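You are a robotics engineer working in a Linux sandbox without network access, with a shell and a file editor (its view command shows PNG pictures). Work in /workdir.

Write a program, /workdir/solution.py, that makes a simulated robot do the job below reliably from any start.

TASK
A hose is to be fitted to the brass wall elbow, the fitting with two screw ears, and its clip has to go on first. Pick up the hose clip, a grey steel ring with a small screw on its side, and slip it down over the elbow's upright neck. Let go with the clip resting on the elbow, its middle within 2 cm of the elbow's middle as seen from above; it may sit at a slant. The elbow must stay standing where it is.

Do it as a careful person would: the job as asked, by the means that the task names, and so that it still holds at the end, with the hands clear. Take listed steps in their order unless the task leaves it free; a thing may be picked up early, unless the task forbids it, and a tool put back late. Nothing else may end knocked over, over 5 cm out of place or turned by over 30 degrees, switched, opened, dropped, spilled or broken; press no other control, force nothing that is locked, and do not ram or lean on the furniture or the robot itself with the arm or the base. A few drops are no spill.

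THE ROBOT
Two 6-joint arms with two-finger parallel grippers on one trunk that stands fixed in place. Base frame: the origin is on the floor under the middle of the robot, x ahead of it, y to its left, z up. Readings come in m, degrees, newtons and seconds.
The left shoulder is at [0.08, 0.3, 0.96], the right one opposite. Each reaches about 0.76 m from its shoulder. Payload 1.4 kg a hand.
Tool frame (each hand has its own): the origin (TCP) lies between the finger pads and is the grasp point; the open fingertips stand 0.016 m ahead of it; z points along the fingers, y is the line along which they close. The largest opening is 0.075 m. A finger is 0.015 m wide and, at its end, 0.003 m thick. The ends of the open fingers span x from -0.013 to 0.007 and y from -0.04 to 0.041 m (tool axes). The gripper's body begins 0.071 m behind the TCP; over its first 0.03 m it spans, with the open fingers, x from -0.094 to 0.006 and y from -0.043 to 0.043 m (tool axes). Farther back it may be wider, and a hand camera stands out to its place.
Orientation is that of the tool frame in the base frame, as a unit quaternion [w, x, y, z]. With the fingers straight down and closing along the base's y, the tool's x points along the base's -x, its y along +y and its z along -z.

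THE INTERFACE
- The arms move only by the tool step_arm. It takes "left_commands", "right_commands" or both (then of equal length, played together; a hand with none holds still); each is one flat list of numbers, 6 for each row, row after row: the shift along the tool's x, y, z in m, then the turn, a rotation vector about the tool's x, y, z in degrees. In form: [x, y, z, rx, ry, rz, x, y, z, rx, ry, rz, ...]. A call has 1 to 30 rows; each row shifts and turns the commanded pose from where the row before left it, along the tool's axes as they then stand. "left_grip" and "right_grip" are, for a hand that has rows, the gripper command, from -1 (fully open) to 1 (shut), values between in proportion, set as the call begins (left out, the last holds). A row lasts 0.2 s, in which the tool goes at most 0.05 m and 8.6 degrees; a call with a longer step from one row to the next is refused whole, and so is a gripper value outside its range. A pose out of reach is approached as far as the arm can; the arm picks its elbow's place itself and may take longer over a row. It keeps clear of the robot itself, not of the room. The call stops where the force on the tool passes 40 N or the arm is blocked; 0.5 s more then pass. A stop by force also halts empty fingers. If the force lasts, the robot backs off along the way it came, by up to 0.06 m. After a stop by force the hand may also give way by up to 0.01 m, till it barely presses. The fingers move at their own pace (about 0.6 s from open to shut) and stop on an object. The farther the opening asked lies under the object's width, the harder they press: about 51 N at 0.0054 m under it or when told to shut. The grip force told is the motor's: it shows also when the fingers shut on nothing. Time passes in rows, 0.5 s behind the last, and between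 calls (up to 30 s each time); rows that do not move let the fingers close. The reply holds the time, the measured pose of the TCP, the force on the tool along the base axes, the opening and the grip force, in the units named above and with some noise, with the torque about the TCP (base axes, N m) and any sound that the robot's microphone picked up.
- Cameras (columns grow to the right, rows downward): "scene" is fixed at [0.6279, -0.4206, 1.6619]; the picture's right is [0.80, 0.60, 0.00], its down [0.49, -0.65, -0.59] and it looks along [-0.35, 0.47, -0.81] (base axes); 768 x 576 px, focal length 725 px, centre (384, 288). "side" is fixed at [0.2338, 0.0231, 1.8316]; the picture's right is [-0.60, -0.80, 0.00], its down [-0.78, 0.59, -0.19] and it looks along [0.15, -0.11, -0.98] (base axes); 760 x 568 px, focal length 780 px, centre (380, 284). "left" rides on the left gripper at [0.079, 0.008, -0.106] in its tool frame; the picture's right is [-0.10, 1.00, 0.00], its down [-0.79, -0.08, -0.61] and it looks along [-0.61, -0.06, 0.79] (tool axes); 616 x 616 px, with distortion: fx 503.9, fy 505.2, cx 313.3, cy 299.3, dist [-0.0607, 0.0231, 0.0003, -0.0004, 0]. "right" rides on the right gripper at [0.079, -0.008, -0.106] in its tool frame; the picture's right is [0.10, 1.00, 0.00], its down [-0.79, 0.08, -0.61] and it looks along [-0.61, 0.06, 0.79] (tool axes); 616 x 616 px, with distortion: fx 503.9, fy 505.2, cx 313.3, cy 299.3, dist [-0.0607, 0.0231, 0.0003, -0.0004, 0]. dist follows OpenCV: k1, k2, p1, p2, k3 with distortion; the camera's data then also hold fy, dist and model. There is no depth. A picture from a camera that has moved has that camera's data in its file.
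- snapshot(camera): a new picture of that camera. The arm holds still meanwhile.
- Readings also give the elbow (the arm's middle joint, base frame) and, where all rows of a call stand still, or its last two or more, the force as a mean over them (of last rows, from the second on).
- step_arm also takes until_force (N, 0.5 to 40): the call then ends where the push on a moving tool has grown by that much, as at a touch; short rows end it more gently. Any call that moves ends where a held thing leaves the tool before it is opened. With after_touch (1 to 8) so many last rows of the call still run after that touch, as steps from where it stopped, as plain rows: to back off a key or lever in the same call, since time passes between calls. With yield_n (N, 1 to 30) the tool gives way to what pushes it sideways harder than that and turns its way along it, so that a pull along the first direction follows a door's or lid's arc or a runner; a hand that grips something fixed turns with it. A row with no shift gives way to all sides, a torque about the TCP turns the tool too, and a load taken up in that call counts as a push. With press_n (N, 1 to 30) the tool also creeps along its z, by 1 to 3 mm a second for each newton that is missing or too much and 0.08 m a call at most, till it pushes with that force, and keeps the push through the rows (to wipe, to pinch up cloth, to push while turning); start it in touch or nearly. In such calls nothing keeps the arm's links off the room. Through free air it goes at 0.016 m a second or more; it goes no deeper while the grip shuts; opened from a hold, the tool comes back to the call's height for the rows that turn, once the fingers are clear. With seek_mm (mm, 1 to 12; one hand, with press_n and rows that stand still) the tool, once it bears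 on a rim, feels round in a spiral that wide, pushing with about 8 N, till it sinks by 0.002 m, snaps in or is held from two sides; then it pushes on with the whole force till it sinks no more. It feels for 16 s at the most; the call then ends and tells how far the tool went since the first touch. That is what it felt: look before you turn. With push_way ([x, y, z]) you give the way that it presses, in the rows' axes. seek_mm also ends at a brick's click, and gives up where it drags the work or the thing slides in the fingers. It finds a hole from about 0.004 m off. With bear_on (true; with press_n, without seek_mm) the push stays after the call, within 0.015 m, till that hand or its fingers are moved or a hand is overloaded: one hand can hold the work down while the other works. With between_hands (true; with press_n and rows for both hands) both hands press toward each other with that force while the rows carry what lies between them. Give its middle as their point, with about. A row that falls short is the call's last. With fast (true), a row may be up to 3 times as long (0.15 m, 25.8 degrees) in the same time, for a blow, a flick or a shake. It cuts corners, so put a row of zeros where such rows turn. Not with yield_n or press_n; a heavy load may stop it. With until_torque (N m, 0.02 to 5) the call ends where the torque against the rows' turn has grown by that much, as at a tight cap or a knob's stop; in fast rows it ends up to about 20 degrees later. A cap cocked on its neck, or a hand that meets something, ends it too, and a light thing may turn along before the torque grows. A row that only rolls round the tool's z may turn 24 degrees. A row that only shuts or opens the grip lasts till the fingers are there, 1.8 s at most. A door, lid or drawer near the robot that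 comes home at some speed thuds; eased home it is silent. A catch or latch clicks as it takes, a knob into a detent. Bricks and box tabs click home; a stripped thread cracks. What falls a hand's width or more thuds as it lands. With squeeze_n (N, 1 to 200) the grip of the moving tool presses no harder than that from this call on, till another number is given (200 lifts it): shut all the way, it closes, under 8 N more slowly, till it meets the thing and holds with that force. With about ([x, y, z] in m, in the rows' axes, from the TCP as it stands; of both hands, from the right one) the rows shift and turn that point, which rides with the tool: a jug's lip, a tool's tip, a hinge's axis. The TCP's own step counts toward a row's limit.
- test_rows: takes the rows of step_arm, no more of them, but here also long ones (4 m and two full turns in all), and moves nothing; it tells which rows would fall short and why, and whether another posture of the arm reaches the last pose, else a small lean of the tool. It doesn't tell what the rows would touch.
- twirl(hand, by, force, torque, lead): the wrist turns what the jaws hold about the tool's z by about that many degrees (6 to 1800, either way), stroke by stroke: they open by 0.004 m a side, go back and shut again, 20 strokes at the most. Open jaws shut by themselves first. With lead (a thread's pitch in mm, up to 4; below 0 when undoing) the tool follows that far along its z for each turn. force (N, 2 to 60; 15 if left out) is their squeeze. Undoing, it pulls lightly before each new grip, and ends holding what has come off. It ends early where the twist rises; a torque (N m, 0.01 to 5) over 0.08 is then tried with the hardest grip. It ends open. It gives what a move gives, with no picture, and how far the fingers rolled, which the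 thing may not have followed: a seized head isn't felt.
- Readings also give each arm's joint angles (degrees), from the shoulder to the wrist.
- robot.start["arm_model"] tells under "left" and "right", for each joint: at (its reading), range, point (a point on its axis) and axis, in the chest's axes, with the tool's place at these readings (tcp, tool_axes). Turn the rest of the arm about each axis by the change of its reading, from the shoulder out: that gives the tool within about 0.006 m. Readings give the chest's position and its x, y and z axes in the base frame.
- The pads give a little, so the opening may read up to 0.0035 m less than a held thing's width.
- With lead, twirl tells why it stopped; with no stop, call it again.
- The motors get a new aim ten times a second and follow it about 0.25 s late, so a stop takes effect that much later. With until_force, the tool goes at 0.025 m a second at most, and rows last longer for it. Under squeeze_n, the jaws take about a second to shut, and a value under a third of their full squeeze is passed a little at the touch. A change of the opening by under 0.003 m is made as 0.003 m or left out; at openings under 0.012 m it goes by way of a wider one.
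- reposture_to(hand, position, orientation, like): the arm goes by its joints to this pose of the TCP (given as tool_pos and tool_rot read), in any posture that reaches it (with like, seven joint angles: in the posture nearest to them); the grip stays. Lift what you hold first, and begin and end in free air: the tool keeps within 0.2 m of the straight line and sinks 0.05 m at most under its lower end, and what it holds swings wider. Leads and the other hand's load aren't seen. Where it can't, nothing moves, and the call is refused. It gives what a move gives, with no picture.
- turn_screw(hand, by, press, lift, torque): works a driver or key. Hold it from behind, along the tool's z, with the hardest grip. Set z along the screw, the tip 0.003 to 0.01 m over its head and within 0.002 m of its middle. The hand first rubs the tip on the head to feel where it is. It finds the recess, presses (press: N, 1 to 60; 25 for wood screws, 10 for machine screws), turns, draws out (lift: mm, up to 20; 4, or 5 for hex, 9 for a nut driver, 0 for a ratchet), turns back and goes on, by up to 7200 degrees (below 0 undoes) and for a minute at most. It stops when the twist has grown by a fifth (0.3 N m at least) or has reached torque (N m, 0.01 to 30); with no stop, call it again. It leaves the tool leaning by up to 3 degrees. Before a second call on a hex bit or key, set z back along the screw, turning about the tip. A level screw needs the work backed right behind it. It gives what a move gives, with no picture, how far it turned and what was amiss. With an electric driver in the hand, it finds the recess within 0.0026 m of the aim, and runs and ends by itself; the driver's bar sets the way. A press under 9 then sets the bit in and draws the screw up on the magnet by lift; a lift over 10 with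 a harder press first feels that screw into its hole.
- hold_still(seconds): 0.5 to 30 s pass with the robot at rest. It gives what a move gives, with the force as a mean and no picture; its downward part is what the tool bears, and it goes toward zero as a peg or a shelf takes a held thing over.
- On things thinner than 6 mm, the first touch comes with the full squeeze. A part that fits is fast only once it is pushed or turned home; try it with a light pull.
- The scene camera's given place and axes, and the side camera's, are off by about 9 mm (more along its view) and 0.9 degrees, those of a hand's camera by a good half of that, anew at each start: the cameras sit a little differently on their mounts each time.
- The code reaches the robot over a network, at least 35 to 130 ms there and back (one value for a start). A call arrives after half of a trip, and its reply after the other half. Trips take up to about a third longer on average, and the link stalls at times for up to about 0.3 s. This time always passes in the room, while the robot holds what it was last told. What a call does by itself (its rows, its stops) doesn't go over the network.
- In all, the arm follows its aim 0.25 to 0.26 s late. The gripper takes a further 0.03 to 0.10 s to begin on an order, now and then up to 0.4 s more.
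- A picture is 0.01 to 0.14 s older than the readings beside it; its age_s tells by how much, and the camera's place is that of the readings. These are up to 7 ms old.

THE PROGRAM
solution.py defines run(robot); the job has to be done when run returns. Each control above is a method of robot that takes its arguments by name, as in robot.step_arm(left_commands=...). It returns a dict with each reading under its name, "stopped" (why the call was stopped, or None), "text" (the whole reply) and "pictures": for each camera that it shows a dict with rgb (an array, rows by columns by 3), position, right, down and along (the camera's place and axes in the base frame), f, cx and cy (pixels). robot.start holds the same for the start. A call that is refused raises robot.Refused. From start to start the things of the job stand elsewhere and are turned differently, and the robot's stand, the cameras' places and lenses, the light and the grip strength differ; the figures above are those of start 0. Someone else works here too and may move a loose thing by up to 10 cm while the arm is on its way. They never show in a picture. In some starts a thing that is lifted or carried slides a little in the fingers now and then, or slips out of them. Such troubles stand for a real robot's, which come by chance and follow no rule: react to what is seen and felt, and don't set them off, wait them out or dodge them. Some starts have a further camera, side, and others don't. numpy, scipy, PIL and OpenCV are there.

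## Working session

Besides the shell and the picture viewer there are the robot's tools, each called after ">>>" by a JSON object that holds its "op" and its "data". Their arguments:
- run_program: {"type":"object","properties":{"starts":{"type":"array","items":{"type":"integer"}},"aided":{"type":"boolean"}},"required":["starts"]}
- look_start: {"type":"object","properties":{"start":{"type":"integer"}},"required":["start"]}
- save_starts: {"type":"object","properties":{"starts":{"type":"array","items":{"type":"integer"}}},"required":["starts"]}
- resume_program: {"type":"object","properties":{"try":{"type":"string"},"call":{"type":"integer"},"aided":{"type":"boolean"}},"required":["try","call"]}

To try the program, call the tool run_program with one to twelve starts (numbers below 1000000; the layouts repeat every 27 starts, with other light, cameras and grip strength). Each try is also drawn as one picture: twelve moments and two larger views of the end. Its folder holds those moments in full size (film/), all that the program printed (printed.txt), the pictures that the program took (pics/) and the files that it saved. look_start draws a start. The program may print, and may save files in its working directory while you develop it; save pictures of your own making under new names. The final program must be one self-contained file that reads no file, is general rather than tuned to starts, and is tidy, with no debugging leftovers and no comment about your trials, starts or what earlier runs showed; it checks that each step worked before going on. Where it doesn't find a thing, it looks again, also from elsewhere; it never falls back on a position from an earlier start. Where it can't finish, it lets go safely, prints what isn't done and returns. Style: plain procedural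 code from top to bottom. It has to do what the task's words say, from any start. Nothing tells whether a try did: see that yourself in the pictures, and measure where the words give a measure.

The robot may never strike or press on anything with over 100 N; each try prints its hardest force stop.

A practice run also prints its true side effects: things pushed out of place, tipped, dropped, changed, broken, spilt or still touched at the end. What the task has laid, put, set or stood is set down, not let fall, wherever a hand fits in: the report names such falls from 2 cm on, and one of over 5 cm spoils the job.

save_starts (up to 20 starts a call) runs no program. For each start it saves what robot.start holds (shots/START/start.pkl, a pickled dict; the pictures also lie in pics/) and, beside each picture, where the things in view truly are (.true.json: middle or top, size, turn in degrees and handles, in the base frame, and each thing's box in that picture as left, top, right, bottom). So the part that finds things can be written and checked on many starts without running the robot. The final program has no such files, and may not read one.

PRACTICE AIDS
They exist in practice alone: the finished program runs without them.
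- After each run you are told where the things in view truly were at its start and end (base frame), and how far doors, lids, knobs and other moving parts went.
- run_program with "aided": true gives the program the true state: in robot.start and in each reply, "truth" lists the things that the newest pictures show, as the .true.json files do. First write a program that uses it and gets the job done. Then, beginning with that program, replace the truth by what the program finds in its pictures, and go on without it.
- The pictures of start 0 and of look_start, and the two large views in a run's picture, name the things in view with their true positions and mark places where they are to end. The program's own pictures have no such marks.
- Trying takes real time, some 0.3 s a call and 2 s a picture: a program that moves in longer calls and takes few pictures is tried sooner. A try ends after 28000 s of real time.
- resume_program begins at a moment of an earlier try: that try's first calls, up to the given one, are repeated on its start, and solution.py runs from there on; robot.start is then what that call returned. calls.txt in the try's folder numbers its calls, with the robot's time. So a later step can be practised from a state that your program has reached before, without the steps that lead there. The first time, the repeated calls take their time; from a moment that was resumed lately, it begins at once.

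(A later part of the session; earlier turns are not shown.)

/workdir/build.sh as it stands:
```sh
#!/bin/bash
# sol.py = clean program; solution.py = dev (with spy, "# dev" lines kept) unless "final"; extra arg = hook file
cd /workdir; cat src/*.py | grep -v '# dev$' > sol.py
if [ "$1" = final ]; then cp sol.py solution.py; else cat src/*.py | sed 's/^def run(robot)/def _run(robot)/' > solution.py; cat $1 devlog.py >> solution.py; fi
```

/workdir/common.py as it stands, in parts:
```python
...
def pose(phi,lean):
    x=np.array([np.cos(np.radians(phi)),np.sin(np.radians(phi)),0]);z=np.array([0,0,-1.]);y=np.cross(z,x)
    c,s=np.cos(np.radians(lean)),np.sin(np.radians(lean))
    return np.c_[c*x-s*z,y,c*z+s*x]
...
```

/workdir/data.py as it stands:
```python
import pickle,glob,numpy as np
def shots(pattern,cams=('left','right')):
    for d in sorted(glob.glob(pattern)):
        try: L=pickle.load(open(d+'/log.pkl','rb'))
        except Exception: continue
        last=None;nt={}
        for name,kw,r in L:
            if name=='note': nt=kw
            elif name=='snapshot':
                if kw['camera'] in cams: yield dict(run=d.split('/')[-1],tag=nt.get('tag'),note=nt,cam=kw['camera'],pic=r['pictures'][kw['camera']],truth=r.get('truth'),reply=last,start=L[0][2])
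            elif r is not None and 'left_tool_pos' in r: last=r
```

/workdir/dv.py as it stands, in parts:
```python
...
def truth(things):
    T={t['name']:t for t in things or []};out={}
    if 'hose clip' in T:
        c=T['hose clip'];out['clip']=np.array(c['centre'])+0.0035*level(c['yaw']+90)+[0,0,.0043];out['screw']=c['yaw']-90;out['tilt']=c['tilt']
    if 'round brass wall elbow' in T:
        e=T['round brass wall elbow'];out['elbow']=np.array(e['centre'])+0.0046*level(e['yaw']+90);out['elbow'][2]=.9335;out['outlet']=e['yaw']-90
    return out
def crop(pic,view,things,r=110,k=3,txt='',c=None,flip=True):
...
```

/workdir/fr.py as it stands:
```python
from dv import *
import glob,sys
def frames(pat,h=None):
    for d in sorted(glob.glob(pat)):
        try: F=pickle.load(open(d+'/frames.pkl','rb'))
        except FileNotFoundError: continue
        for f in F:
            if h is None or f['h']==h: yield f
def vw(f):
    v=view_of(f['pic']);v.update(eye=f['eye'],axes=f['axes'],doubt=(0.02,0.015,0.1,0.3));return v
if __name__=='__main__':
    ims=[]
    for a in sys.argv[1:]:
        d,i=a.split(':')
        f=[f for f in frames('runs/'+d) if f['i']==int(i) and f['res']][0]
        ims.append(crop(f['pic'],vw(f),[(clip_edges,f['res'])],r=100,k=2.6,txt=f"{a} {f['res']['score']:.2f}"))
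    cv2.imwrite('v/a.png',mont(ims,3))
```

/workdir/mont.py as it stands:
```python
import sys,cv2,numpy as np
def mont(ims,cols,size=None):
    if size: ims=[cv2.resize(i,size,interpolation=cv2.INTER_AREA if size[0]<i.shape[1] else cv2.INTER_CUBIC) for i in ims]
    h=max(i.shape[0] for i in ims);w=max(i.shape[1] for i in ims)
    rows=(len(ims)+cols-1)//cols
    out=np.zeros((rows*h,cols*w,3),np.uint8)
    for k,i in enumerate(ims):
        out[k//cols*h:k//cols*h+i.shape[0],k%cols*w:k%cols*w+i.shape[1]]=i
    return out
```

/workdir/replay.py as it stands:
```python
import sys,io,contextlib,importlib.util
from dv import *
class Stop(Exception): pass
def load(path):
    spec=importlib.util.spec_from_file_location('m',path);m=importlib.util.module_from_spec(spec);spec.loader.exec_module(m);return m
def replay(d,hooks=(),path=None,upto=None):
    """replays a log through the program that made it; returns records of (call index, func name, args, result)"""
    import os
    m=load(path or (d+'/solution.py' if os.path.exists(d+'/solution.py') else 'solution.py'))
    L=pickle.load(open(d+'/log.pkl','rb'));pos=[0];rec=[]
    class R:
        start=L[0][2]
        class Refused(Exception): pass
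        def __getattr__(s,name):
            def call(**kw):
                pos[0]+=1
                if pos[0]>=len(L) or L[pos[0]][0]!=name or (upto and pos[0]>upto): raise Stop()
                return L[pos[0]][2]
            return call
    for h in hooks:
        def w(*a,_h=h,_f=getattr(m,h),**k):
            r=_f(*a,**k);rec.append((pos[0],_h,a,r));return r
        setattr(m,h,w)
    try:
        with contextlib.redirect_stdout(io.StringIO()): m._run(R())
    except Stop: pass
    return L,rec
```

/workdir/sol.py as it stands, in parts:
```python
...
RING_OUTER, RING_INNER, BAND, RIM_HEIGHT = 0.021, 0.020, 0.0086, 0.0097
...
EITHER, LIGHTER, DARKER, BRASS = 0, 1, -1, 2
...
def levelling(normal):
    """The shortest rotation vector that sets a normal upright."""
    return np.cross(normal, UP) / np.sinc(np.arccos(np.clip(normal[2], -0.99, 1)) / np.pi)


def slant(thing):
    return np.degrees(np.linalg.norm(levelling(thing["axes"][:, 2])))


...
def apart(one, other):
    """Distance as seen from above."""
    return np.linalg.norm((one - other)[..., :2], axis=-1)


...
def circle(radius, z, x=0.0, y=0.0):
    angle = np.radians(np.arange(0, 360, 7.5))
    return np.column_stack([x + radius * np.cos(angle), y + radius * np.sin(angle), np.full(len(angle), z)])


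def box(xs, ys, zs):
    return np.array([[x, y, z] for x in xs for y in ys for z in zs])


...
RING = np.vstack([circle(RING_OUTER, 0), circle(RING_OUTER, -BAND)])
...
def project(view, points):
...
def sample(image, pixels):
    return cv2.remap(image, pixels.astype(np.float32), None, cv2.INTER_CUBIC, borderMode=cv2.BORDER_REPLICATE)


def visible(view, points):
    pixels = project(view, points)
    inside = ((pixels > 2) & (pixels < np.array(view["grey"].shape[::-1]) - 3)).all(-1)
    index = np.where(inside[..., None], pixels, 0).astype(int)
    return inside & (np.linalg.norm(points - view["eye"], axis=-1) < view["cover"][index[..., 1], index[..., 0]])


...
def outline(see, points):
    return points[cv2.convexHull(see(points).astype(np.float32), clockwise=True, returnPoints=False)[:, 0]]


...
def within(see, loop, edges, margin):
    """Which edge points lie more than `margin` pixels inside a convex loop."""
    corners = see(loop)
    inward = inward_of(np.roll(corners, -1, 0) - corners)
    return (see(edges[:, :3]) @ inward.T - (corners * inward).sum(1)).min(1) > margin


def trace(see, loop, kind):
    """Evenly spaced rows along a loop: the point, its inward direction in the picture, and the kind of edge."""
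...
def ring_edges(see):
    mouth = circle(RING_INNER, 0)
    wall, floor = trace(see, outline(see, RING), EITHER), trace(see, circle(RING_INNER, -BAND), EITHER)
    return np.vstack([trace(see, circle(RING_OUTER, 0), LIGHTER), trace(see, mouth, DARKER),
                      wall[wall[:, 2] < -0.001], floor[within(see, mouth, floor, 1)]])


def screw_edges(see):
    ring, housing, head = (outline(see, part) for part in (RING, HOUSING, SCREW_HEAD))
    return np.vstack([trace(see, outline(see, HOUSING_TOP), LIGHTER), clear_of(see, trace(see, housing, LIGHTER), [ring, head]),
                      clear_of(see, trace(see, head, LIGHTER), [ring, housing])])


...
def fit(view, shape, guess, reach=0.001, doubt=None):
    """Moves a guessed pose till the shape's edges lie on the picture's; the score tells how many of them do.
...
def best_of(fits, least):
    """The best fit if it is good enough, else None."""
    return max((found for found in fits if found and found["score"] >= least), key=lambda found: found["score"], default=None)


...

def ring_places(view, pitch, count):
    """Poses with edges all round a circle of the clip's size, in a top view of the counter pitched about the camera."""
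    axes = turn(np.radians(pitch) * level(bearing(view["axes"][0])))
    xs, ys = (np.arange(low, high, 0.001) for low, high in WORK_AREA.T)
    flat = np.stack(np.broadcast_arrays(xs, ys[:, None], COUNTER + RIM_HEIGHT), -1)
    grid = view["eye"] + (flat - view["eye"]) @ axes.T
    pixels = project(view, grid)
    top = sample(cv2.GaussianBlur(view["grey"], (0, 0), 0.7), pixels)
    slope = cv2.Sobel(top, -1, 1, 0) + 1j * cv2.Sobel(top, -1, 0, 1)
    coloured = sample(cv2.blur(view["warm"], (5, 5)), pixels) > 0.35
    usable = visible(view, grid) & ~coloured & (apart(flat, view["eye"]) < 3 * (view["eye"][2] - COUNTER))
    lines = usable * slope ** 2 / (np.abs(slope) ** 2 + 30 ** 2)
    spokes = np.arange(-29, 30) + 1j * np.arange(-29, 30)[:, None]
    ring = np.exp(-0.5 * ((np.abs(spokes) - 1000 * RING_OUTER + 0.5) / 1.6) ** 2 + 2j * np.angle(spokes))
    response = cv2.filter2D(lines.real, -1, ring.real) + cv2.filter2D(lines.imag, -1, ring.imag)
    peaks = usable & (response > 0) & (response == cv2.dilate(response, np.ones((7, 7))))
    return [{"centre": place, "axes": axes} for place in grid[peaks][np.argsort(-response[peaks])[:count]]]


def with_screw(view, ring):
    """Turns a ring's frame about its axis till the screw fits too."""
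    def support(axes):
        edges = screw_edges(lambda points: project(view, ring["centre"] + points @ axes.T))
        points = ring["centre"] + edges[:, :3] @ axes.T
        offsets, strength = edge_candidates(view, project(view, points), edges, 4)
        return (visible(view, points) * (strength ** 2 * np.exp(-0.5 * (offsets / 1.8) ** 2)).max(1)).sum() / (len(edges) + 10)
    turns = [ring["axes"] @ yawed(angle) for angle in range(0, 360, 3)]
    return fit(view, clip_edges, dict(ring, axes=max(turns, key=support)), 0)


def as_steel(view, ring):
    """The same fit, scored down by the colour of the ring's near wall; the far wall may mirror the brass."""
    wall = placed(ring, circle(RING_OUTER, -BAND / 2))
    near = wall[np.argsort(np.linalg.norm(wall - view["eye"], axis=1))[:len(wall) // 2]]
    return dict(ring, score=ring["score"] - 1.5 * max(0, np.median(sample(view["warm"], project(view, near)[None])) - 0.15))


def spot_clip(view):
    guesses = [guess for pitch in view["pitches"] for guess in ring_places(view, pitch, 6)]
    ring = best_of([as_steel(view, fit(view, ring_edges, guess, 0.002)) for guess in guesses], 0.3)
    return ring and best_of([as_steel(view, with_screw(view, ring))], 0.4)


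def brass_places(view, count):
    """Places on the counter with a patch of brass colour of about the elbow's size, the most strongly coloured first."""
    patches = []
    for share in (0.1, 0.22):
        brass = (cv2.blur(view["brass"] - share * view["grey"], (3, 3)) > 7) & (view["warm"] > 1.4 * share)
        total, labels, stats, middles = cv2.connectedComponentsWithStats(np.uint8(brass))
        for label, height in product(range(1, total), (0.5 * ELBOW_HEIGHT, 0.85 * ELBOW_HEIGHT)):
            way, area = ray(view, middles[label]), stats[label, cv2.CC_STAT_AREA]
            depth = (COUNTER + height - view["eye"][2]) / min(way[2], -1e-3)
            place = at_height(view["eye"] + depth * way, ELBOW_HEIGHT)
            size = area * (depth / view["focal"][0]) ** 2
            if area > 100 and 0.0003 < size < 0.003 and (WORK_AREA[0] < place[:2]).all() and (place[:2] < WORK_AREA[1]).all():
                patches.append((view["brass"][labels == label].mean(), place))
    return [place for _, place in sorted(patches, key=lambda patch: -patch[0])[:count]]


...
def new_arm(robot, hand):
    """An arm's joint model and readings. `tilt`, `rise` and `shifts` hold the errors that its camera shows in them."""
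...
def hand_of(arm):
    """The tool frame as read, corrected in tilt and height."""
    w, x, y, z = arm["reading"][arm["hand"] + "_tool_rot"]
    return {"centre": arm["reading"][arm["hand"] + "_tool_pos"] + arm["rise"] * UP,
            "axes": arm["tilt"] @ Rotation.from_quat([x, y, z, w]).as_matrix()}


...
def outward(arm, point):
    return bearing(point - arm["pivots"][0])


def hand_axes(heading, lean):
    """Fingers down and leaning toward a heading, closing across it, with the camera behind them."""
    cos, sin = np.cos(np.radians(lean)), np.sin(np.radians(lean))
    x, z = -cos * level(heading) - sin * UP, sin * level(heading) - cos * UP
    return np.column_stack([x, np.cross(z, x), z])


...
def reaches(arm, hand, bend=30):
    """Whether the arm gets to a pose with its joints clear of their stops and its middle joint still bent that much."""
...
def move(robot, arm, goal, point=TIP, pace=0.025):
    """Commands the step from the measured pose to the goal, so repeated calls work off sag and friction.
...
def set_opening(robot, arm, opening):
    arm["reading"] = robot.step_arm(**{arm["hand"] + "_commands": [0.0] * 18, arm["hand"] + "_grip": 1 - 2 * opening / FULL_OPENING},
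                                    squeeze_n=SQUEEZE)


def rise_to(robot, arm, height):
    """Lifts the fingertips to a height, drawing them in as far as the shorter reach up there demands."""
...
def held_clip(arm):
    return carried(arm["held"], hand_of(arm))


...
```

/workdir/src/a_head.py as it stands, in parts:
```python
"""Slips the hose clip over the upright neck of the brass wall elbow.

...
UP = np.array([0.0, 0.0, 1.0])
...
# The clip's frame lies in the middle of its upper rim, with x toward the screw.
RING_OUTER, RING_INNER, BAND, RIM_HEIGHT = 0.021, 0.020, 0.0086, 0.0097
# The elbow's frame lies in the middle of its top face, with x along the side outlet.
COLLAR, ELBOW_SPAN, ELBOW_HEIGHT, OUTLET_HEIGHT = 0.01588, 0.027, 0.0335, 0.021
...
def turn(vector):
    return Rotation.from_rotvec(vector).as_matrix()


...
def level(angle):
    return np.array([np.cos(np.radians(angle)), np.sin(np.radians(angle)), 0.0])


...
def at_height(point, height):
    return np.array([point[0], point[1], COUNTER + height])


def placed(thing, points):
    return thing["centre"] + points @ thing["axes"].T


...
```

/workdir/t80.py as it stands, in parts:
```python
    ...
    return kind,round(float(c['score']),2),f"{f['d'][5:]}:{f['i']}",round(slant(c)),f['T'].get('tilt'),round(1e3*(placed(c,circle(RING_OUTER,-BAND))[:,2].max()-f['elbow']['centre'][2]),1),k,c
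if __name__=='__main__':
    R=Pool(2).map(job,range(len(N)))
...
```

View /workdir/v/a.png

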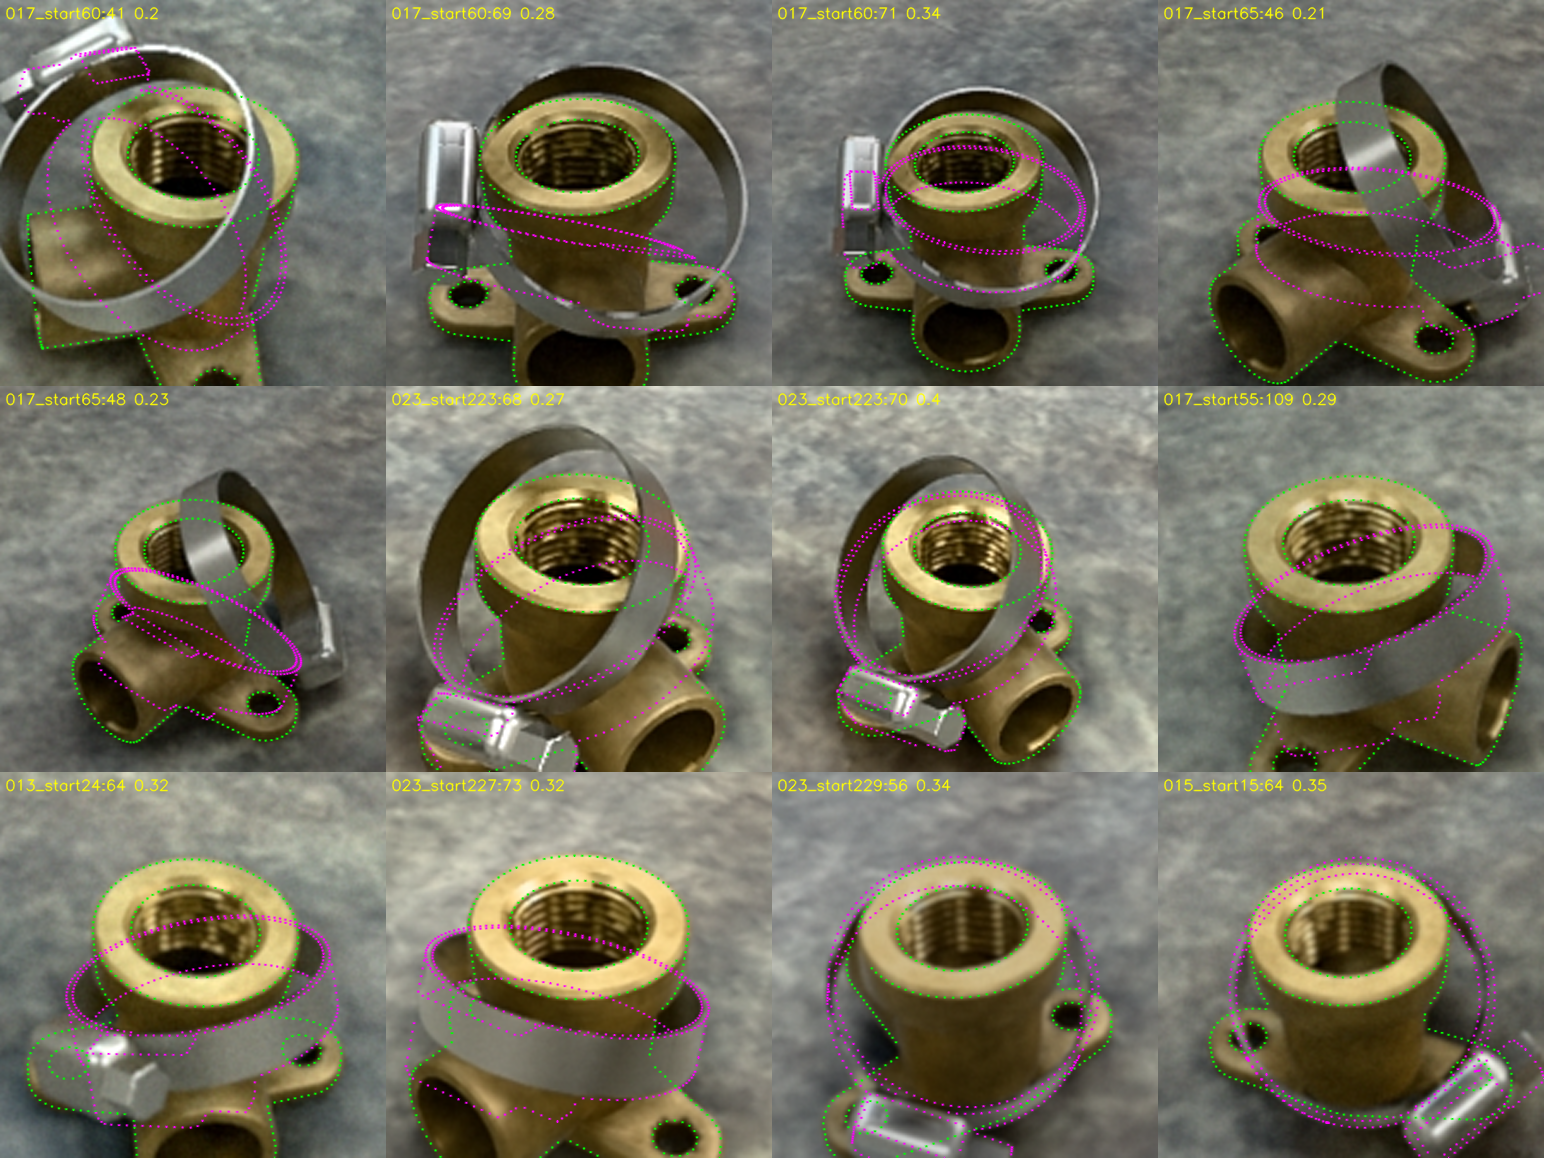

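```bash
cd /workdir && cat > hook_stand.py <<'E'

_slip = slip_over_neck
_done = []
def slip_over_neck(robot, arm, elbow):
    """dev: stands the clip on its edge, by tipping the hand forward and letting go low."""
    if _done:
        return _slip(robot, arm, elbow)
    _done.append(1)
    rng = np.random.default_rng(int(robot.start["pictures"]["scene"]["rgb"].sum()))
    place = held_clip(arm)["centre"]
    place = place + 0.3 * (np.array([0.52, 0, 0]) - place) * [1, 0, 0]
    out = outward(arm, place)
    lean0 = np.degrees(np.arctan2(-arm["held"]["axes"][0, 2], -arm["held"]["axes"][2, 2]))
    options = []
    for aside in rng.permutation(np.arange(-80, 81, 10)):
        for roll in rng.permutation([-88, 88]):
            for lean in (lean0, 60, 70, 80):
                heading = out + aside
                axes = turn(np.radians(roll) * level(heading)) @ hand_axes(heading, lean0)
                options.append(axes)
    hand = hand_of(arm)
    for aside in rng.permutation(np.arange(-70, 71, 10)):
        for lean in (lean0 - 65, lean0 - 55):
            axes = hand_axes(out + aside, lean)
            goal = {"centre": at_height(place, 0.032) - axes @ arm["held"]["centre"], "axes": axes}
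            if reaches(arm, goal, bend=15):
                break
        else:
            continue
        break
    else:
        print("STAND: no pose")
        move(robot, arm, dict(hand, centre=hand["centre"] + 0.03 * UP))
        set_opening(robot, arm, 0.06); set_opening(robot, arm, 0)
        return False
    move(robot, arm, dict(goal, centre=goal["centre"] + 0.02 * UP)); move(robot, arm, goal)
    print("STAND", aside, lean)
    set_opening(robot, arm, 0.06); rise_to(robot, arm, 0.08); set_opening(robot, arm, 0)
    return False
E
python - <<'E'
from dv import *
class R: pass
r=R();r.start=pickle.load(open('runs/024_start230/log.pkl','rb'))[0][2]
arm=new_arm(r,'right')
for p in([.46,-.2],[.52,-.1],[.58,-.2]):
    p=np.array(p+[.93]);print(p,[(l,[a for a in range(-90,91,30) if reaches(arm,dict(centre=p,axes=hand_axes(outward(arm,p)+a,l)),15)]) for l in(-30,-15,0,10,90,100,110)])
E
```

```text
[ 0.46 -0.2   0.93] [(-30, [-90, 90]), (-15, [-90, 90]), (0, [-90, -60, -30, 0, 30, 60, 90]), (10, [-90, -60, -30, 0, 30, 60, 90]), (90, [-60, -30, 30, 60]), (100, []), (110, [])]
[ 0.52 -0.1   0.93] [(-30, []), (-15, []), (0, []), (10, []), (90, [-60, -30, 0, 30, 60]), (100, []), (110, [])]
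[ 0.58 -0.2   0.93] [(-30, []), (-15, []), (0, []), (10, []), (90, [-60, -30, 0, 30, 60]), (100, []), (110, [])]
```

```bash
cd /workdir && ls runs/023_start225 runs/017_start54 && cat > mkstand.py <<'E'
# hand views of runs, with the program's own camera pose
from replay import *
import os
from multiprocessing import Pool
def job(d):
    L,rec=replay(d,['look']);out=[]
    for i,h,a,v in rec:
        T=truth(L[i][2]['truth'])
        if 'clip' in T and 70<T['tilt']<110:
            c=[t for t in L[i][2]['truth'] if t['name']=='hose clip'][0]
            if visible(v,np.array([c['centre']]))[0]:
                out.append(dict(d=d,i=i,pic=list(L[i][2]['pictures'].values())[0],eye=v['eye'],axes=v['axes'],c=np.array(c['centre']),T=T,aligned=not np.allclose(a[1]['tilt'],np.eye(3))))
    return out
if __name__=='__main__':
    old=pickle.load(open('stand.pkl','rb')) if os.path.exists('stand.pkl') else []
    ds=[d for p in sys.argv[1:] for d in sorted(glob.glob(p)) if d not in {f['d'] for f in old}]
    N=old+sum(Pool(2).imap(job,ds),[]);pickle.dump(N,open('stand.pkl','wb'));print(len(N),[(f['d'][5:],f['i'],f['aligned']) for f in N[len(old):]])
E
OMP_NUM_THREADS=1 python mkstand.py runs/023_start225 runs/017_start54 runs/017_start56
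```

```text
runs/017_start54:
calls.txt
film
film.png
log.pkl
pics
printed.txt
solution.py
trace.txt

runs/023_start225:
calls.txt
film
film.png
log.pkl
pics
printed.txt
solution.py
trace.txt
21 [('023_start225', 46, False), ('023_start225', 52, False), ('023_start225', 54, False), ('023_start225', 57, True), ('023_start225', 63, True), ('017_start54', 51, True), ('017_start54', 53, True), ('017_start54', 66, True), ('017_start54', 69, True), ('017_start54', 77, True), ('017_start54', 79, True), ('017_start56', 51, True), ('017_start56', 53, True), ('017_start56', 60, False), ('017_start56', 66, False), ('017_start56', 69, True), ('017_start56', 71, True), ('017_start56', 73, True), ('017_start56', 75, True), ('017_start56', 77, True), ('017_start56', 79, True)]
```

```bash
cd /workdir && python - <<'E'
def sub(f,a,b):
    s=open(f).read();assert s.count(a)==1,(f,a,s.count(a));open(f,'w').write(s.replace(a,b))
sub('src/b_vision.py','''    top = sample(cv2.GaussianBlur(view["grey"], (0, 0), 0.7), pixels)
    slope = cv2.Sobel(top, -1, 1, 0) + 1j * cv2.Sobel(top, -1, 0, 1)
''','')
sub('src/b_vision.py','''    lines = usable * slope ** 2 / (np.abs(slope) ** 2 + 30 ** 2)
''','''    lines = usable * edge_field(sample(cv2.GaussianBlur(view["grey"], (0, 0), 0.7), pixels))
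''')
sub('src/b_vision.py','''def ring_places(''','''def edge_field(image):
    """Complex numbers of size 0 to 1 for the strength of the edge at each pixel, at twice the angle of its normal."""
    slope = cv2.Sobel(image, -1, 1, 0) + 1j * cv2.Sobel(image, -1, 0, 1)
    return slope ** 2 / (np.abs(slope) ** 2 + 30 ** 2)


def ring_places(''')
sub('src/b_vision.py','''def with_screw(''','''def ring_poses(view, middles, normals, count):
    """Of the rings with these middles and normals, those whose two rims run best along the picture's edges."""
    lines = edge_field(cv2.GaussianBlur(view["grey"], (0, 0), 0.7))
    lines = cv2.GaussianBlur(np.dstack([lines.real, lines.imag]), (0, 0), 1.5)
    rims, poses = RING.reshape(2, -1, 3)[:, ::2] + BAND / 2 * UP, []
    for normal in normals:
        pixels = project(view, middles[:, None, None] + rims @ turn(levelling(normal)))
        along = (np.roll(pixels, 1, 2) - np.roll(pixels, -1, 2)) @ [1, 1j]
        found = sample(lines, pixels.reshape(len(middles), -1, 2)) @ [1, 1j]
        support = -(found * np.exp(-2j * np.angle(along)).reshape(found.shape)).real.mean(1)
        for best in np.argsort(-support)[:3]:
            facing = normal * np.sign(normal @ (view["eye"] - middles[best]))
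            poses.append({"centre": middles[best] + BAND / 2 * facing, "axes": turn(-levelling(facing)), "score": support[best]})
    return sorted(poses, key=lambda pose: -pose["score"])[:count]


def with_screw(''')
sub('src/b_vision.py','''def spot_clip(view):
    guesses = [guess for pitch in view["pitches"] for guess in ring_places(view, pitch, 6)]
    ring = best_of([as_steel(view, fit(view, ring_edges, guess, 0.002)) for guess in guesses], 0.3)
    return ring and best_of([as_steel(view, with_screw(view, ring))], 0.4)
''','''def clip_among(view, guesses):
    ring = best_of([as_steel(view, fit(view, ring_edges, guess, 0.002)) for guess in guesses], 0.3)
    return ring and best_of([as_steel(view, with_screw(view, ring))], 0.4)


def spot_clip(view):
    return clip_among(view, [guess for pitch in view["pitches"] for guess in ring_places(view, pitch, 6)])


def spot_standing_clip(view, point, span):
    """The clip if it stands on its edge within a span of a point."""
    steps = np.arange(-span, span, 0.002)
    middles = at_height(point, 0.024) + box(steps, steps, (0,))
    middles = middles[visible(view, middles) & (apart(middles, point) < span)]
    return clip_among(view, ring_poses(view, middles, [level(angle) for angle in range(0, 180, 10)], 20)) if len(middles) else None
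''')
E
./build.sh; cat > t81.py <<'E'
from fr import *
import sol,time
from multiprocessing import Pool
N=[f for f in pickle.load(open('stand.pkl','rb')) if f['aligned']]
if len(sys.argv)>1: N=N[int(sys.argv[1]):int(sys.argv[2])]
def job(k):
    f=N[k];v=vw(f);t=time.time();old=sol.best_of;sol.best_of=lambda x,l:old(x,0)
    c=spot_standing_clip(v,f['c']+[.03,.03,0],.12);sol.best_of=old
    return k,c,time.time()-t
if __name__=='__main__':
    ims=[]
    for k,c,t in Pool(2).map(job,range(len(N))):
        f=N[k];v=vw(f);w=v['eye']-f['c']
        s=f"{f['d'][5:]}:{f['i']} {c['score']:.2f} d{1e3*apart(c['centre'],f['c']):.0f} sl{slant(c):.0f} z{1e3*(c['centre'][2]-.9):.0f} r{np.linalg.norm(w):.2f}"
        print(s,round(t,1));ims.append(crop(f['pic'],v,[(clip_edges,c)],r=64,k=2.4,txt=s,c=np.round(project(v,f['c']))))
    cv2.imwrite('v/a.png',mont(ims,5))
E
OMP_NUM_THREADS=1 python t81.py
```

```text
023_start225:57 0.38 d84 sl96 z26 r0.40 1.9
023_start225:63 0.40 d16 sl87 z30 r0.33 1.5
017_start54:51 0.32 d7 sl89 z20 r0.18 2.0
017_start54:53 0.37 d7 sl88 z16 r0.23 2.0
017_start54:66 0.47 d173 sl84 z14 r0.38 1.8
017_start54:69 0.55 d14 sl91 z29 r0.36 1.9
017_start54:77 0.49 d8 sl90 z26 r0.20 1.6
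017_start54:79 0.53 d9 sl91 z27 r0.24 1.9
017_start56:51 0.42 d3 sl89 z19 r0.25 1.8
017_start56:53 0.43 d3 sl90 z20 r0.29 1.7
017_start56:69 0.45 d4 sl90 z14 r0.45 1.6
017_start56:71 0.35 d86 sl93 z24 r0.48 1.7
017_start56:73 0.40 d10 sl89 z19 r0.40 1.9
017_start56:75 0.44 d6 sl90 z21 r0.36 1.7
017_start56:77 0.37 d6 sl89 z17 r0.25 1.7
017_start56:79 0.29 d20 sl91 z32 r0.29 1.7
```

View /workdir/v/a.png

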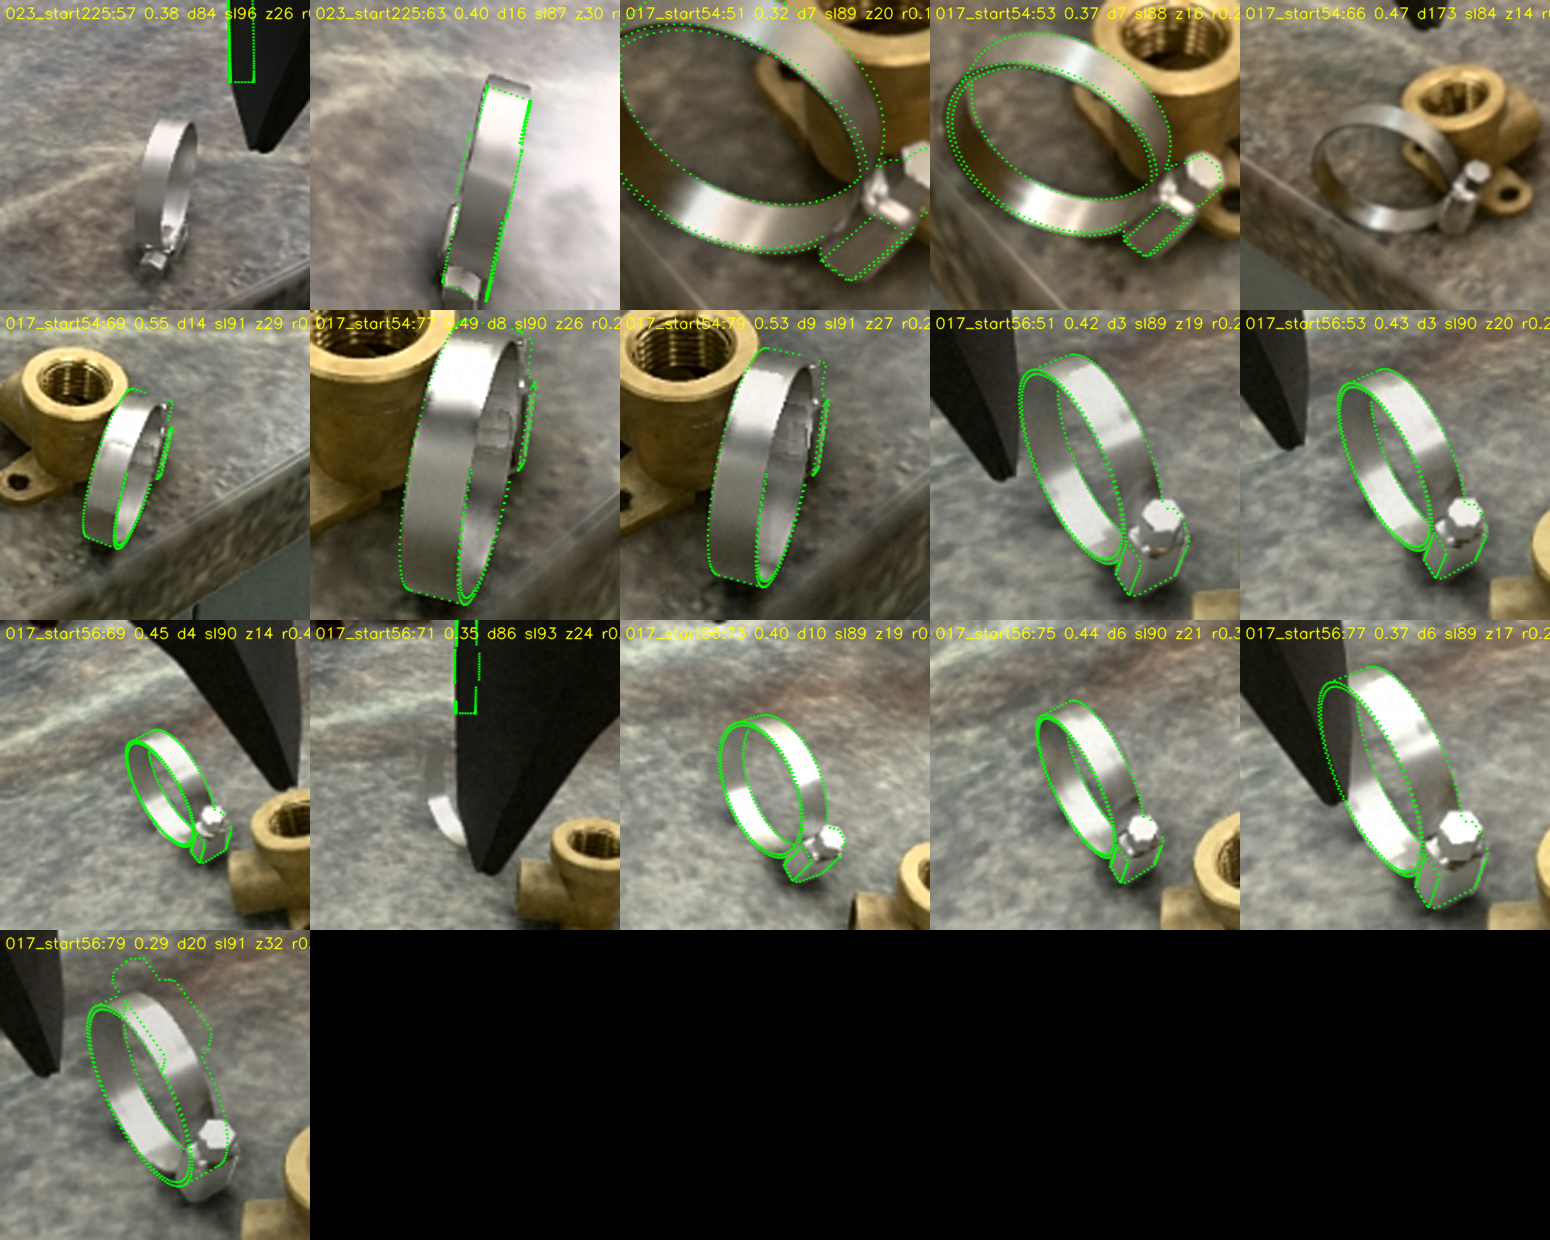

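```bash
cd /workdir && cat > t82.py <<'E'
from fr import *
import sol,time
from multiprocessing import Pool
N=[f for f in pickle.load(open('stand.pkl','rb')) if f['aligned']]
def field(view,k,sg):
    g=cv2.GaussianBlur(view["grey"], (0, 0), 0.7);slope = cv2.Sobel(g, -1, 1, 0) + 1j * cv2.Sobel(g, -1, 0, 1)
    lines=slope ** 2 / (np.abs(slope) ** 2 + k ** 2)
    return cv2.GaussianBlur(np.dstack([lines.real, lines.imag]), (0, 0), sg)
def poses(view,middles,normals,opts):
    F=[field(view,k,sg) for k,sg in opts];rims=RING.reshape(2, -1, 3)[:, ::2]*[.976,.976,1] + BAND / 2 * UP;out=[]
    way=view['eye']-middles;way/=np.linalg.norm(way,axis=1)[:,None]
    for n in normals:
        px=project(view, middles[:, None, None] + rims @ turn(levelling(n)))
        along=(np.roll(px, 1, 2) - np.roll(px, -1, 2)) @ [1, 1j];e=np.exp(-2j*np.angle(along)).reshape(len(middles),-1)
        out.append([np.where(abs(way@n)>.2,-((sample(l,px.reshape(len(middles),-1,2))@[1,1j])*e).real.mean(1),0) for l in F])
    return np.array(out)
opts=[(30,1.5),(30,1.0),(60,1.5),(15,1.5)]
def job(k):
    f=N[k];v=vw(f);st=np.arange(-.12,.12,.002);p=f['c']+[.03,.03,0];m=at_height(p,.024)+box(st,st,(0,));m=m[visible(v,m)&(apart(m,p)<.12)]
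    S=poses(v,m,[level(a) for a in range(0,180,10)],opts).max(0);d=apart(m,f['c'])
    return f"{f['d'][5:]}:{f['i']} r{np.linalg.norm(v['eye']-f['c']):.2f} "+'  '.join(f"{s[d<.025].max():.2f}/{s[d>.05].max():.2f}" for s in S)
if __name__=='__main__': print(*Pool(2).map(job,range(len(N))),sep='\n')
E
OMP_NUM_THREADS=1 python t82.py
```

```text
023_start225:57 r0.40 0.17/0.23  0.22/0.27  0.17/0.20  0.18/0.26
023_start225:63 r0.33 0.14/0.13  0.16/0.15  0.11/0.07  0.19/0.18
017_start54:51 r0.18 0.48/0.23  0.53/0.25  0.38/0.20  0.53/0.26
017_start54:53 r0.23 0.47/0.23  0.56/0.25  0.38/0.20  0.52/0.30
017_start54:66 r0.38 0.38/0.22  0.45/0.25  0.31/0.19  0.41/0.28
017_start54:69 r0.36 0.29/0.16  0.37/0.20  0.26/0.14  0.30/0.20
017_start54:77 r0.20 0.20/0.21  0.22/0.24  0.15/0.17  0.24/0.26
017_start54:79 r0.24 0.29/0.22  0.35/0.25  0.26/0.19  0.30/0.26
017_start56:51 r0.25 0.29/0.24  0.34/0.26  0.25/0.20  0.32/0.29
017_start56:53 r0.29 0.28/0.27  0.34/0.29  0.24/0.20  0.31/0.31
017_start56:69 r0.45 0.28/0.28  0.35/0.30  0.24/0.21  0.29/0.32
017_start56:71 r0.48 0.26/0.32  0.30/0.35  0.24/0.25  0.28/0.38
017_start56:73 r0.40 0.26/0.26  0.30/0.28  0.22/0.20  0.27/0.31
017_start56:75 r0.36 0.30/0.28  0.37/0.32  0.26/0.22  0.32/0.33
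017_start56:77 r0.25 0.33/0.23  0.38/0.24  0.27/0.18  0.36/0.26
017_start56:79 r0.29 0.29/0.27  0.35/0.31  0.24/0.20  0.32/0.32
```

```bash
cd /workdir && cat > t83.py <<'E'
from fr import *
import sol,time
from multiprocessing import Pool
N=[f for f in pickle.load(open('stand.pkl','rb')) if f['aligned']]
if len(sys.argv)>1: N=N[int(sys.argv[1]):int(sys.argv[2])]
def guesses(view,middles,normals,count):
    lines=edge_field(cv2.GaussianBlur(view["grey"], (0, 0), 0.7))
    lines=cv2.GaussianBlur(np.dstack([lines.real, lines.imag]), (0, 0), 1.0)
    rims=RING.reshape(2, -1, 3)[:, ::2]*[.976,.976,1] + BAND / 2 * UP;poses=[]
    way=view['eye']-middles;way/=np.linalg.norm(way,axis=1)[:,None]
    for n in normals:
        px=project(view, middles[:, None, None] + rims @ turn(levelling(n)))
        along=(np.roll(px, 1, 2) - np.roll(px, -1, 2)) @ [1, 1j];e=np.exp(-2j*np.angle(along)).reshape(len(middles),-1)
        s=-((sample(lines,px.reshape(len(middles),-1,2))@[1,1j])*e).real
        s=np.sqrt(np.maximum(s.reshape(-1,2,8,3).mean((1,3)),0)).mean(1)*(abs(way@n)>.2)
        for best in np.argsort(-s)[:3]:
            facing = n * np.sign(n @ way[best]);poses.append({"centre": middles[best] + BAND / 2 * facing, "axes": turn(-levelling(facing)), "score": s[best]})
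    return sorted(poses, key=lambda pose: -pose["score"])[:count]
def m1(see):
    e=ring_edges(see);e[:,5]=0;return e
def m2(see):
    mouth = circle(RING_INNER, 0)
    wall, floor = trace(see, outline(see, RING), EITHER), trace(see, circle(RING_INNER, -BAND), EITHER)
    return np.vstack([trace(see, mouth, EITHER), wall, floor[within(see, mouth, floor, 1)]])
def m3(see):
    mouth = circle(RING_INNER, 0)
    wall, floor, rim = trace(see, outline(see, RING), EITHER), trace(see, circle(RING_INNER, -BAND), EITHER), trace(see, mouth, EITHER)
    return np.vstack([rim[within(see,outline(see,RING),rim,4)], wall, floor[within(see, mouth, floor, 1)]])
def job(k):
    f=N[k];v=vw(f);st=np.arange(-.12,.12,.002);p=f['c']+[.03,.03,0];m=at_height(p,.024)+box(st,st,(0,));m=m[visible(v,m)&(apart(m,p)<.12)]
    nr=[level(a) for a in range(0,180,10)];d=apart(m,f['c'])
    G=[guesses(v,m[d<.025],nr,8),guesses(v,m[d>.05],nr,15)]
    s=f"{f['d'][5:]}:{f['i']} r{np.linalg.norm(v['eye']-f['c']):.2f} brute {G[0][0]['score']:.2f}/{G[1][0]['score']:.2f}"
    for sh in(ring_edges,m1,m2,m3):
        a=[max((fit(v,sh,g,.002) for g in gg),key=lambda x:x['score']) for gg in G];s+=f"   {a[0]['score']:.2f}/{a[1]['score']:.2f}"
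    return s
if __name__=='__main__': print(*Pool(2).map(job,range(len(N))),sep='\n')
E
OMP_NUM_THREADS=1 python t83.py
```

```text
023_start225:57 r0.40 brute 0.42/0.49   0.47/0.26   0.75/0.34   0.73/0.41   0.72/0.36
023_start225:63 r0.33 brute 0.37/0.37   0.19/0.19   0.25/0.25   0.25/0.26   0.26/0.28
017_start54:51 r0.18 brute 0.71/0.45   0.35/0.19   0.60/0.28   0.56/0.25   0.59/0.29
017_start54:53 r0.23 brute 0.74/0.49   0.38/0.21   0.61/0.29   0.58/0.30   0.65/0.30
017_start54:66 r0.38 brute 0.66/0.46   0.40/0.20   0.60/0.30   0.60/0.31   0.67/0.30
017_start54:69 r0.36 brute 0.55/0.40   0.50/0.26   0.78/0.42   0.79/0.44   0.81/0.37
017_start54:77 r0.20 brute 0.43/0.45   0.27/0.23   0.32/0.37   0.31/0.36   0.35/0.35
017_start54:79 r0.24 brute 0.55/0.49   0.50/0.25   0.79/0.38   0.83/0.38   0.83/0.41
017_start56:51 r0.25 brute 0.54/0.46   0.44/0.25   0.58/0.30   0.61/0.30   0.67/0.33
017_start56:53 r0.29 brute 0.51/0.49   0.44/0.29   0.61/0.35   0.64/0.34   0.71/0.38
017_start56:69 r0.45 brute 0.54/0.55   0.44/0.33   0.63/0.46   0.65/0.45   0.66/0.50
017_start56:71 r0.48 brute 0.50/0.57   0.42/0.31   0.80/0.40   0.74/0.40   0.53/0.45
017_start56:73 r0.40 brute 0.47/0.50   0.42/0.27   0.59/0.38   0.59/0.39   0.67/0.39
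017_start56:75 r0.36 brute 0.57/0.54   0.43/0.26   0.63/0.34   0.65/0.36   0.68/0.38
017_start56:77 r0.25 brute 0.58/0.47   0.37/0.24   0.50/0.29   0.54/0.31   0.61/0.31
017_start56:79 r0.29 brute 0.53/0.51   0.48/0.28   0.62/0.33   0.65/0.33   0.71/0.38
```

```bash
cd /workdir && python - <<'E'
def sub(f,a,b):
    s=open(f).read();assert s.count(a)==1,(f,a,s.count(a));open(f,'w').write(s.replace(a,b))
s=open('src/b_vision.py').read()
a=s.index('def ring_poses');b=s.index('def with_screw');s=s[:a]+s[b:]
a=s.index('def clip_among');b=s.index('def brass_places')
s=s[:a]+'''def spot_clip(view):
    guesses = [guess for pitch in view["pitches"] for guess in ring_places(view, pitch, 6)]
    ring = best_of([as_steel(view, fit(view, ring_edges, guess, 0.002)) for guess in guesses], 0.3)
    return ring and best_of([as_steel(view, with_screw(view, ring))], 0.4)


def spot_tipped_ring(view, middles, normals):
    """The ring, if it shows about one of these middles with one of these normals, and not edge on."""
    lines = edge_field(cv2.GaussianBlur(view["grey"], (0, 0), 0.7))
    lines = cv2.GaussianBlur(np.dstack([lines.real, lines.imag]), (0, 0), 1)
    rims = np.array([circle(RING_OUTER - 0.0005, z)[::2] for z in (BAND / 2, -BAND / 2)])
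    facing = normals @ (view["eye"] - middles).T / np.linalg.norm(view["eye"] - middles, axis=1)
    support, guesses = [], []
    for normal in normals:
        pixels = project(view, middles[:, None, None] + rims @ turn(levelling(normal)))
        along = (np.roll(pixels, 1, 2) - np.roll(pixels, -1, 2)) @ [1, 1j]
        found = sample(lines, pixels.reshape(len(middles), -1, 2)) @ [1, 1j]
        arcs = -(found.reshape(along.shape) * np.exp(-2j * np.angle(along))).real.reshape(-1, 2, 8, 3).mean((1, 3))
        support.append(np.sqrt(np.maximum(arcs, 0)).mean(1))
    support = np.array(support) * (np.abs(facing) > 0.15) * visible(view, middles)
    for _ in range(30):
        i, k = np.unravel_index(support.argmax(), support.shape)
        normal = normals[i] * np.sign(facing[i, k])
        guesses.append({"centre": middles[k] + BAND / 2 * normal, "axes": turn(-levelling(normal))})
        support[np.ix_(np.abs(normals @ normal) > 0.95, np.linalg.norm(middles - middles[k], axis=1) < 0.01)] = 0
    return best_of([as_steel(view, fit(view, band_edges, guess, 0.002)) for guess in guesses], 0.48)


def spot_standing_ring(view, point, span):
    steps = np.arange(-span, span, 0.002)
    normals = np.array([level(angle) for angle in range(0, 180, 10)])
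    return spot_tipped_ring(view, at_height(point, STANDING_HEIGHT) + box(steps, steps, (0,)), normals)


def is_hooked(view, elbow):
    """Whether the ring shows with one side still up on the neck's top."""
    steps = np.arange(-0.016, 0.017, 0.002)
    normals = [turn(np.radians(tilt) * level(angle)) @ UP for tilt in range(10, 71, 10) for angle in range(0, 360, 600 // tilt)]
    ring = spot_tipped_ring(view, placed(elbow, box(steps, steps, (-0.009, -0.003, 0.003))), np.array(normals))
    return ring
    return bool(ring) and (placed(ring, RING)[:, 2] - elbow["centre"][2]).max() > 0.006


'''+s[b:]
s=s.replace('''def screw_edges(see):''','''def band_edges(see):
    """The ring's edges where its rim doesn't face up to the light."""
    return ring_edges(see) * [1, 1, 1, 1, 1, EITHER]


def screw_edges(see):''')
open('src/b_vision.py','w').write(s)
sub('src/a_head.py','''RING_OUTER, RING_INNER, BAND, RIM_HEIGHT = 0.021, 0.020, 0.0086, 0.0097
''','''RING_OUTER, RING_INNER, BAND, RIM_HEIGHT, STANDING_HEIGHT = 0.021, 0.020, 0.0086, 0.0097, 0.023
''')
E
./build.sh; sed -i 's/spot_standing_clip/spot_standing_ring/; s/(clip_edges,c)/(ring_edges,c)/' t81.py; OMP_NUM_THREADS=1 python t81.py
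cat > t84.py <<'E'
from fr import *
import sol,time
from multiprocessing import Pool
N=pickle.load(open('neck.pkl','rb'))
def job(k):
    f=N[k];old=sol.best_of;sol.best_of=lambda x,l:old(x,-9);t=time.time();c=is_hooked(vw(f),f['elbow']);sol.best_of=old
    kind='bare' if not f['on'] else 'hook' if f['T']['clip'][2]-.0043>.9215 else 'seat'
    return kind,round(float(c['score']),2),f"{f['d'][5:]}:{f['i']}",round(slant(c)),f['T'].get('tilt'),round(float(1e3*(placed(c,RING)[:,2].max()-f['elbow']['centre'][2])),1),round(time.time()-t,1)
if __name__=='__main__':
    R=Pool(2).map(job,[k for k in range(len(N)) if N[k]['on'] or k%4==0])
    print('hook',[x[1:] for x in R if x[0]=='hook'])
    for kind in('seat','bare'):
        print(kind,sorted([x[1:] for x in R if x[0]==kind and x[5]>6])[::-1][:8]);print(kind,'low',sorted([(x[5],x[1]) for x in R if x[0]==kind and x[1]>.48])[::-1][:12])
E
OMP_NUM_THREADS=1 python t84.py
```

```text
023_start225:57 0.75 d13 sl88 z20 r0.40 2.5
023_start225:63 0.39 d20 sl85 z23 r0.33 2.6
017_start54:51 0.60 d8 sl90 z21 r0.18 2.9
017_start54:53 0.60 d7 sl90 z21 r0.23 2.6
017_start54:66 0.80 d168 sl83 z20 r0.38 2.3
017_start54:69 0.78 d6 sl90 z19 r0.36 2.2
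017_start54:77 0.74 d6 sl90 z23 r0.20 2.7
017_start54:79 0.79 d6 sl90 z22 r0.24 2.4
017_start56:51 0.58 d3 sl89 z18 r0.25 2.6
017_start56:53 0.43 d22 sl92 z32 r0.29 2.4
017_start56:69 0.63 d3 sl89 z9 r0.45 2.3
017_start56:71 0.42 d56 sl87 z-9 r0.48 2.1
017_start56:73 0.58 d4 sl88 z13 r0.40 2.3
017_start56:75 0.63 d4 sl89 z18 r0.36 2.2
017_start56:77 0.50 d6 sl89 z17 r0.25 2.6
017_start56:79 0.50 d16 sl91 z29 r0.29 2.4
hook [(0.88, '017_start60:41', 29, 29, 14.7, 2.4), (0.74, '017_start60:69', 30, 29, 15.2, 2.3), (0.84, '017_start60:71', 30, 29, 15.6, 2.1), (0.66, '017_start65:46', 57, 59, 16.0, 2.0), (0.66, '017_start65:48', 57, 59, 15.9, 2.1), (0.67, '023_start223:68', 47, 49, 15.6, 2.0), (0.68, '023_start223:70', 47, 49, 15.9, 1.8)]
seat [(0.43, '024_start223:67', 121, 28, 14.4, 1.9), (0.4, '023_start221:56', 128, 26, 31.8, 1.5), (0.39, '020_start203:58', 87, 24, 16.6, 1.8), (0.39, '015_start5:88', 14, 25, 13.7, 1.8), (0.39, '013_start21:58', 30, 27, 8.5, 1.5), (0.38, '013_start18:66', 21, 24, 11.3, 2.1), (0.38, '012_start14:56', 86, 24, 17.4, 1.8), (0.37, '013_start21:82', 31, 27, 6.6, 1.6)]
seat low [(5.5, 0.59), (1.7, 0.54), (0.6, 0.54), (0.3, 0.59), (-0.3, 0.55), (-0.5, 0.6), (-0.5, 0.56), (-0.6, 0.61), (-0.6, 0.49), (-0.7, 0.52), (-1.0, 0.68), (-1.0, 0.53)]
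bare [(0.36, '013_start18:7', 122, 0, 22.6, 2.0), (0.36, '012_start7:10', 133, 0, 12.7, 1.5), (0.35, '013_start26:9', 126, 0, 16.2, 1.8), (0.34, '017_start55:7', 109, 0, 13.4, 1.7), (0.34, '013_start23:7', 130, 0, 22.9, 1.7), (0.33, '020_start208:7', 125, 0, 25.8, 1.8), (0.33, '018_start59:47', 115, 0, 15.7, 1.6), (0.33, '017_start61:42', 120, 175, 17.8, 2.0)]
bare low []
```

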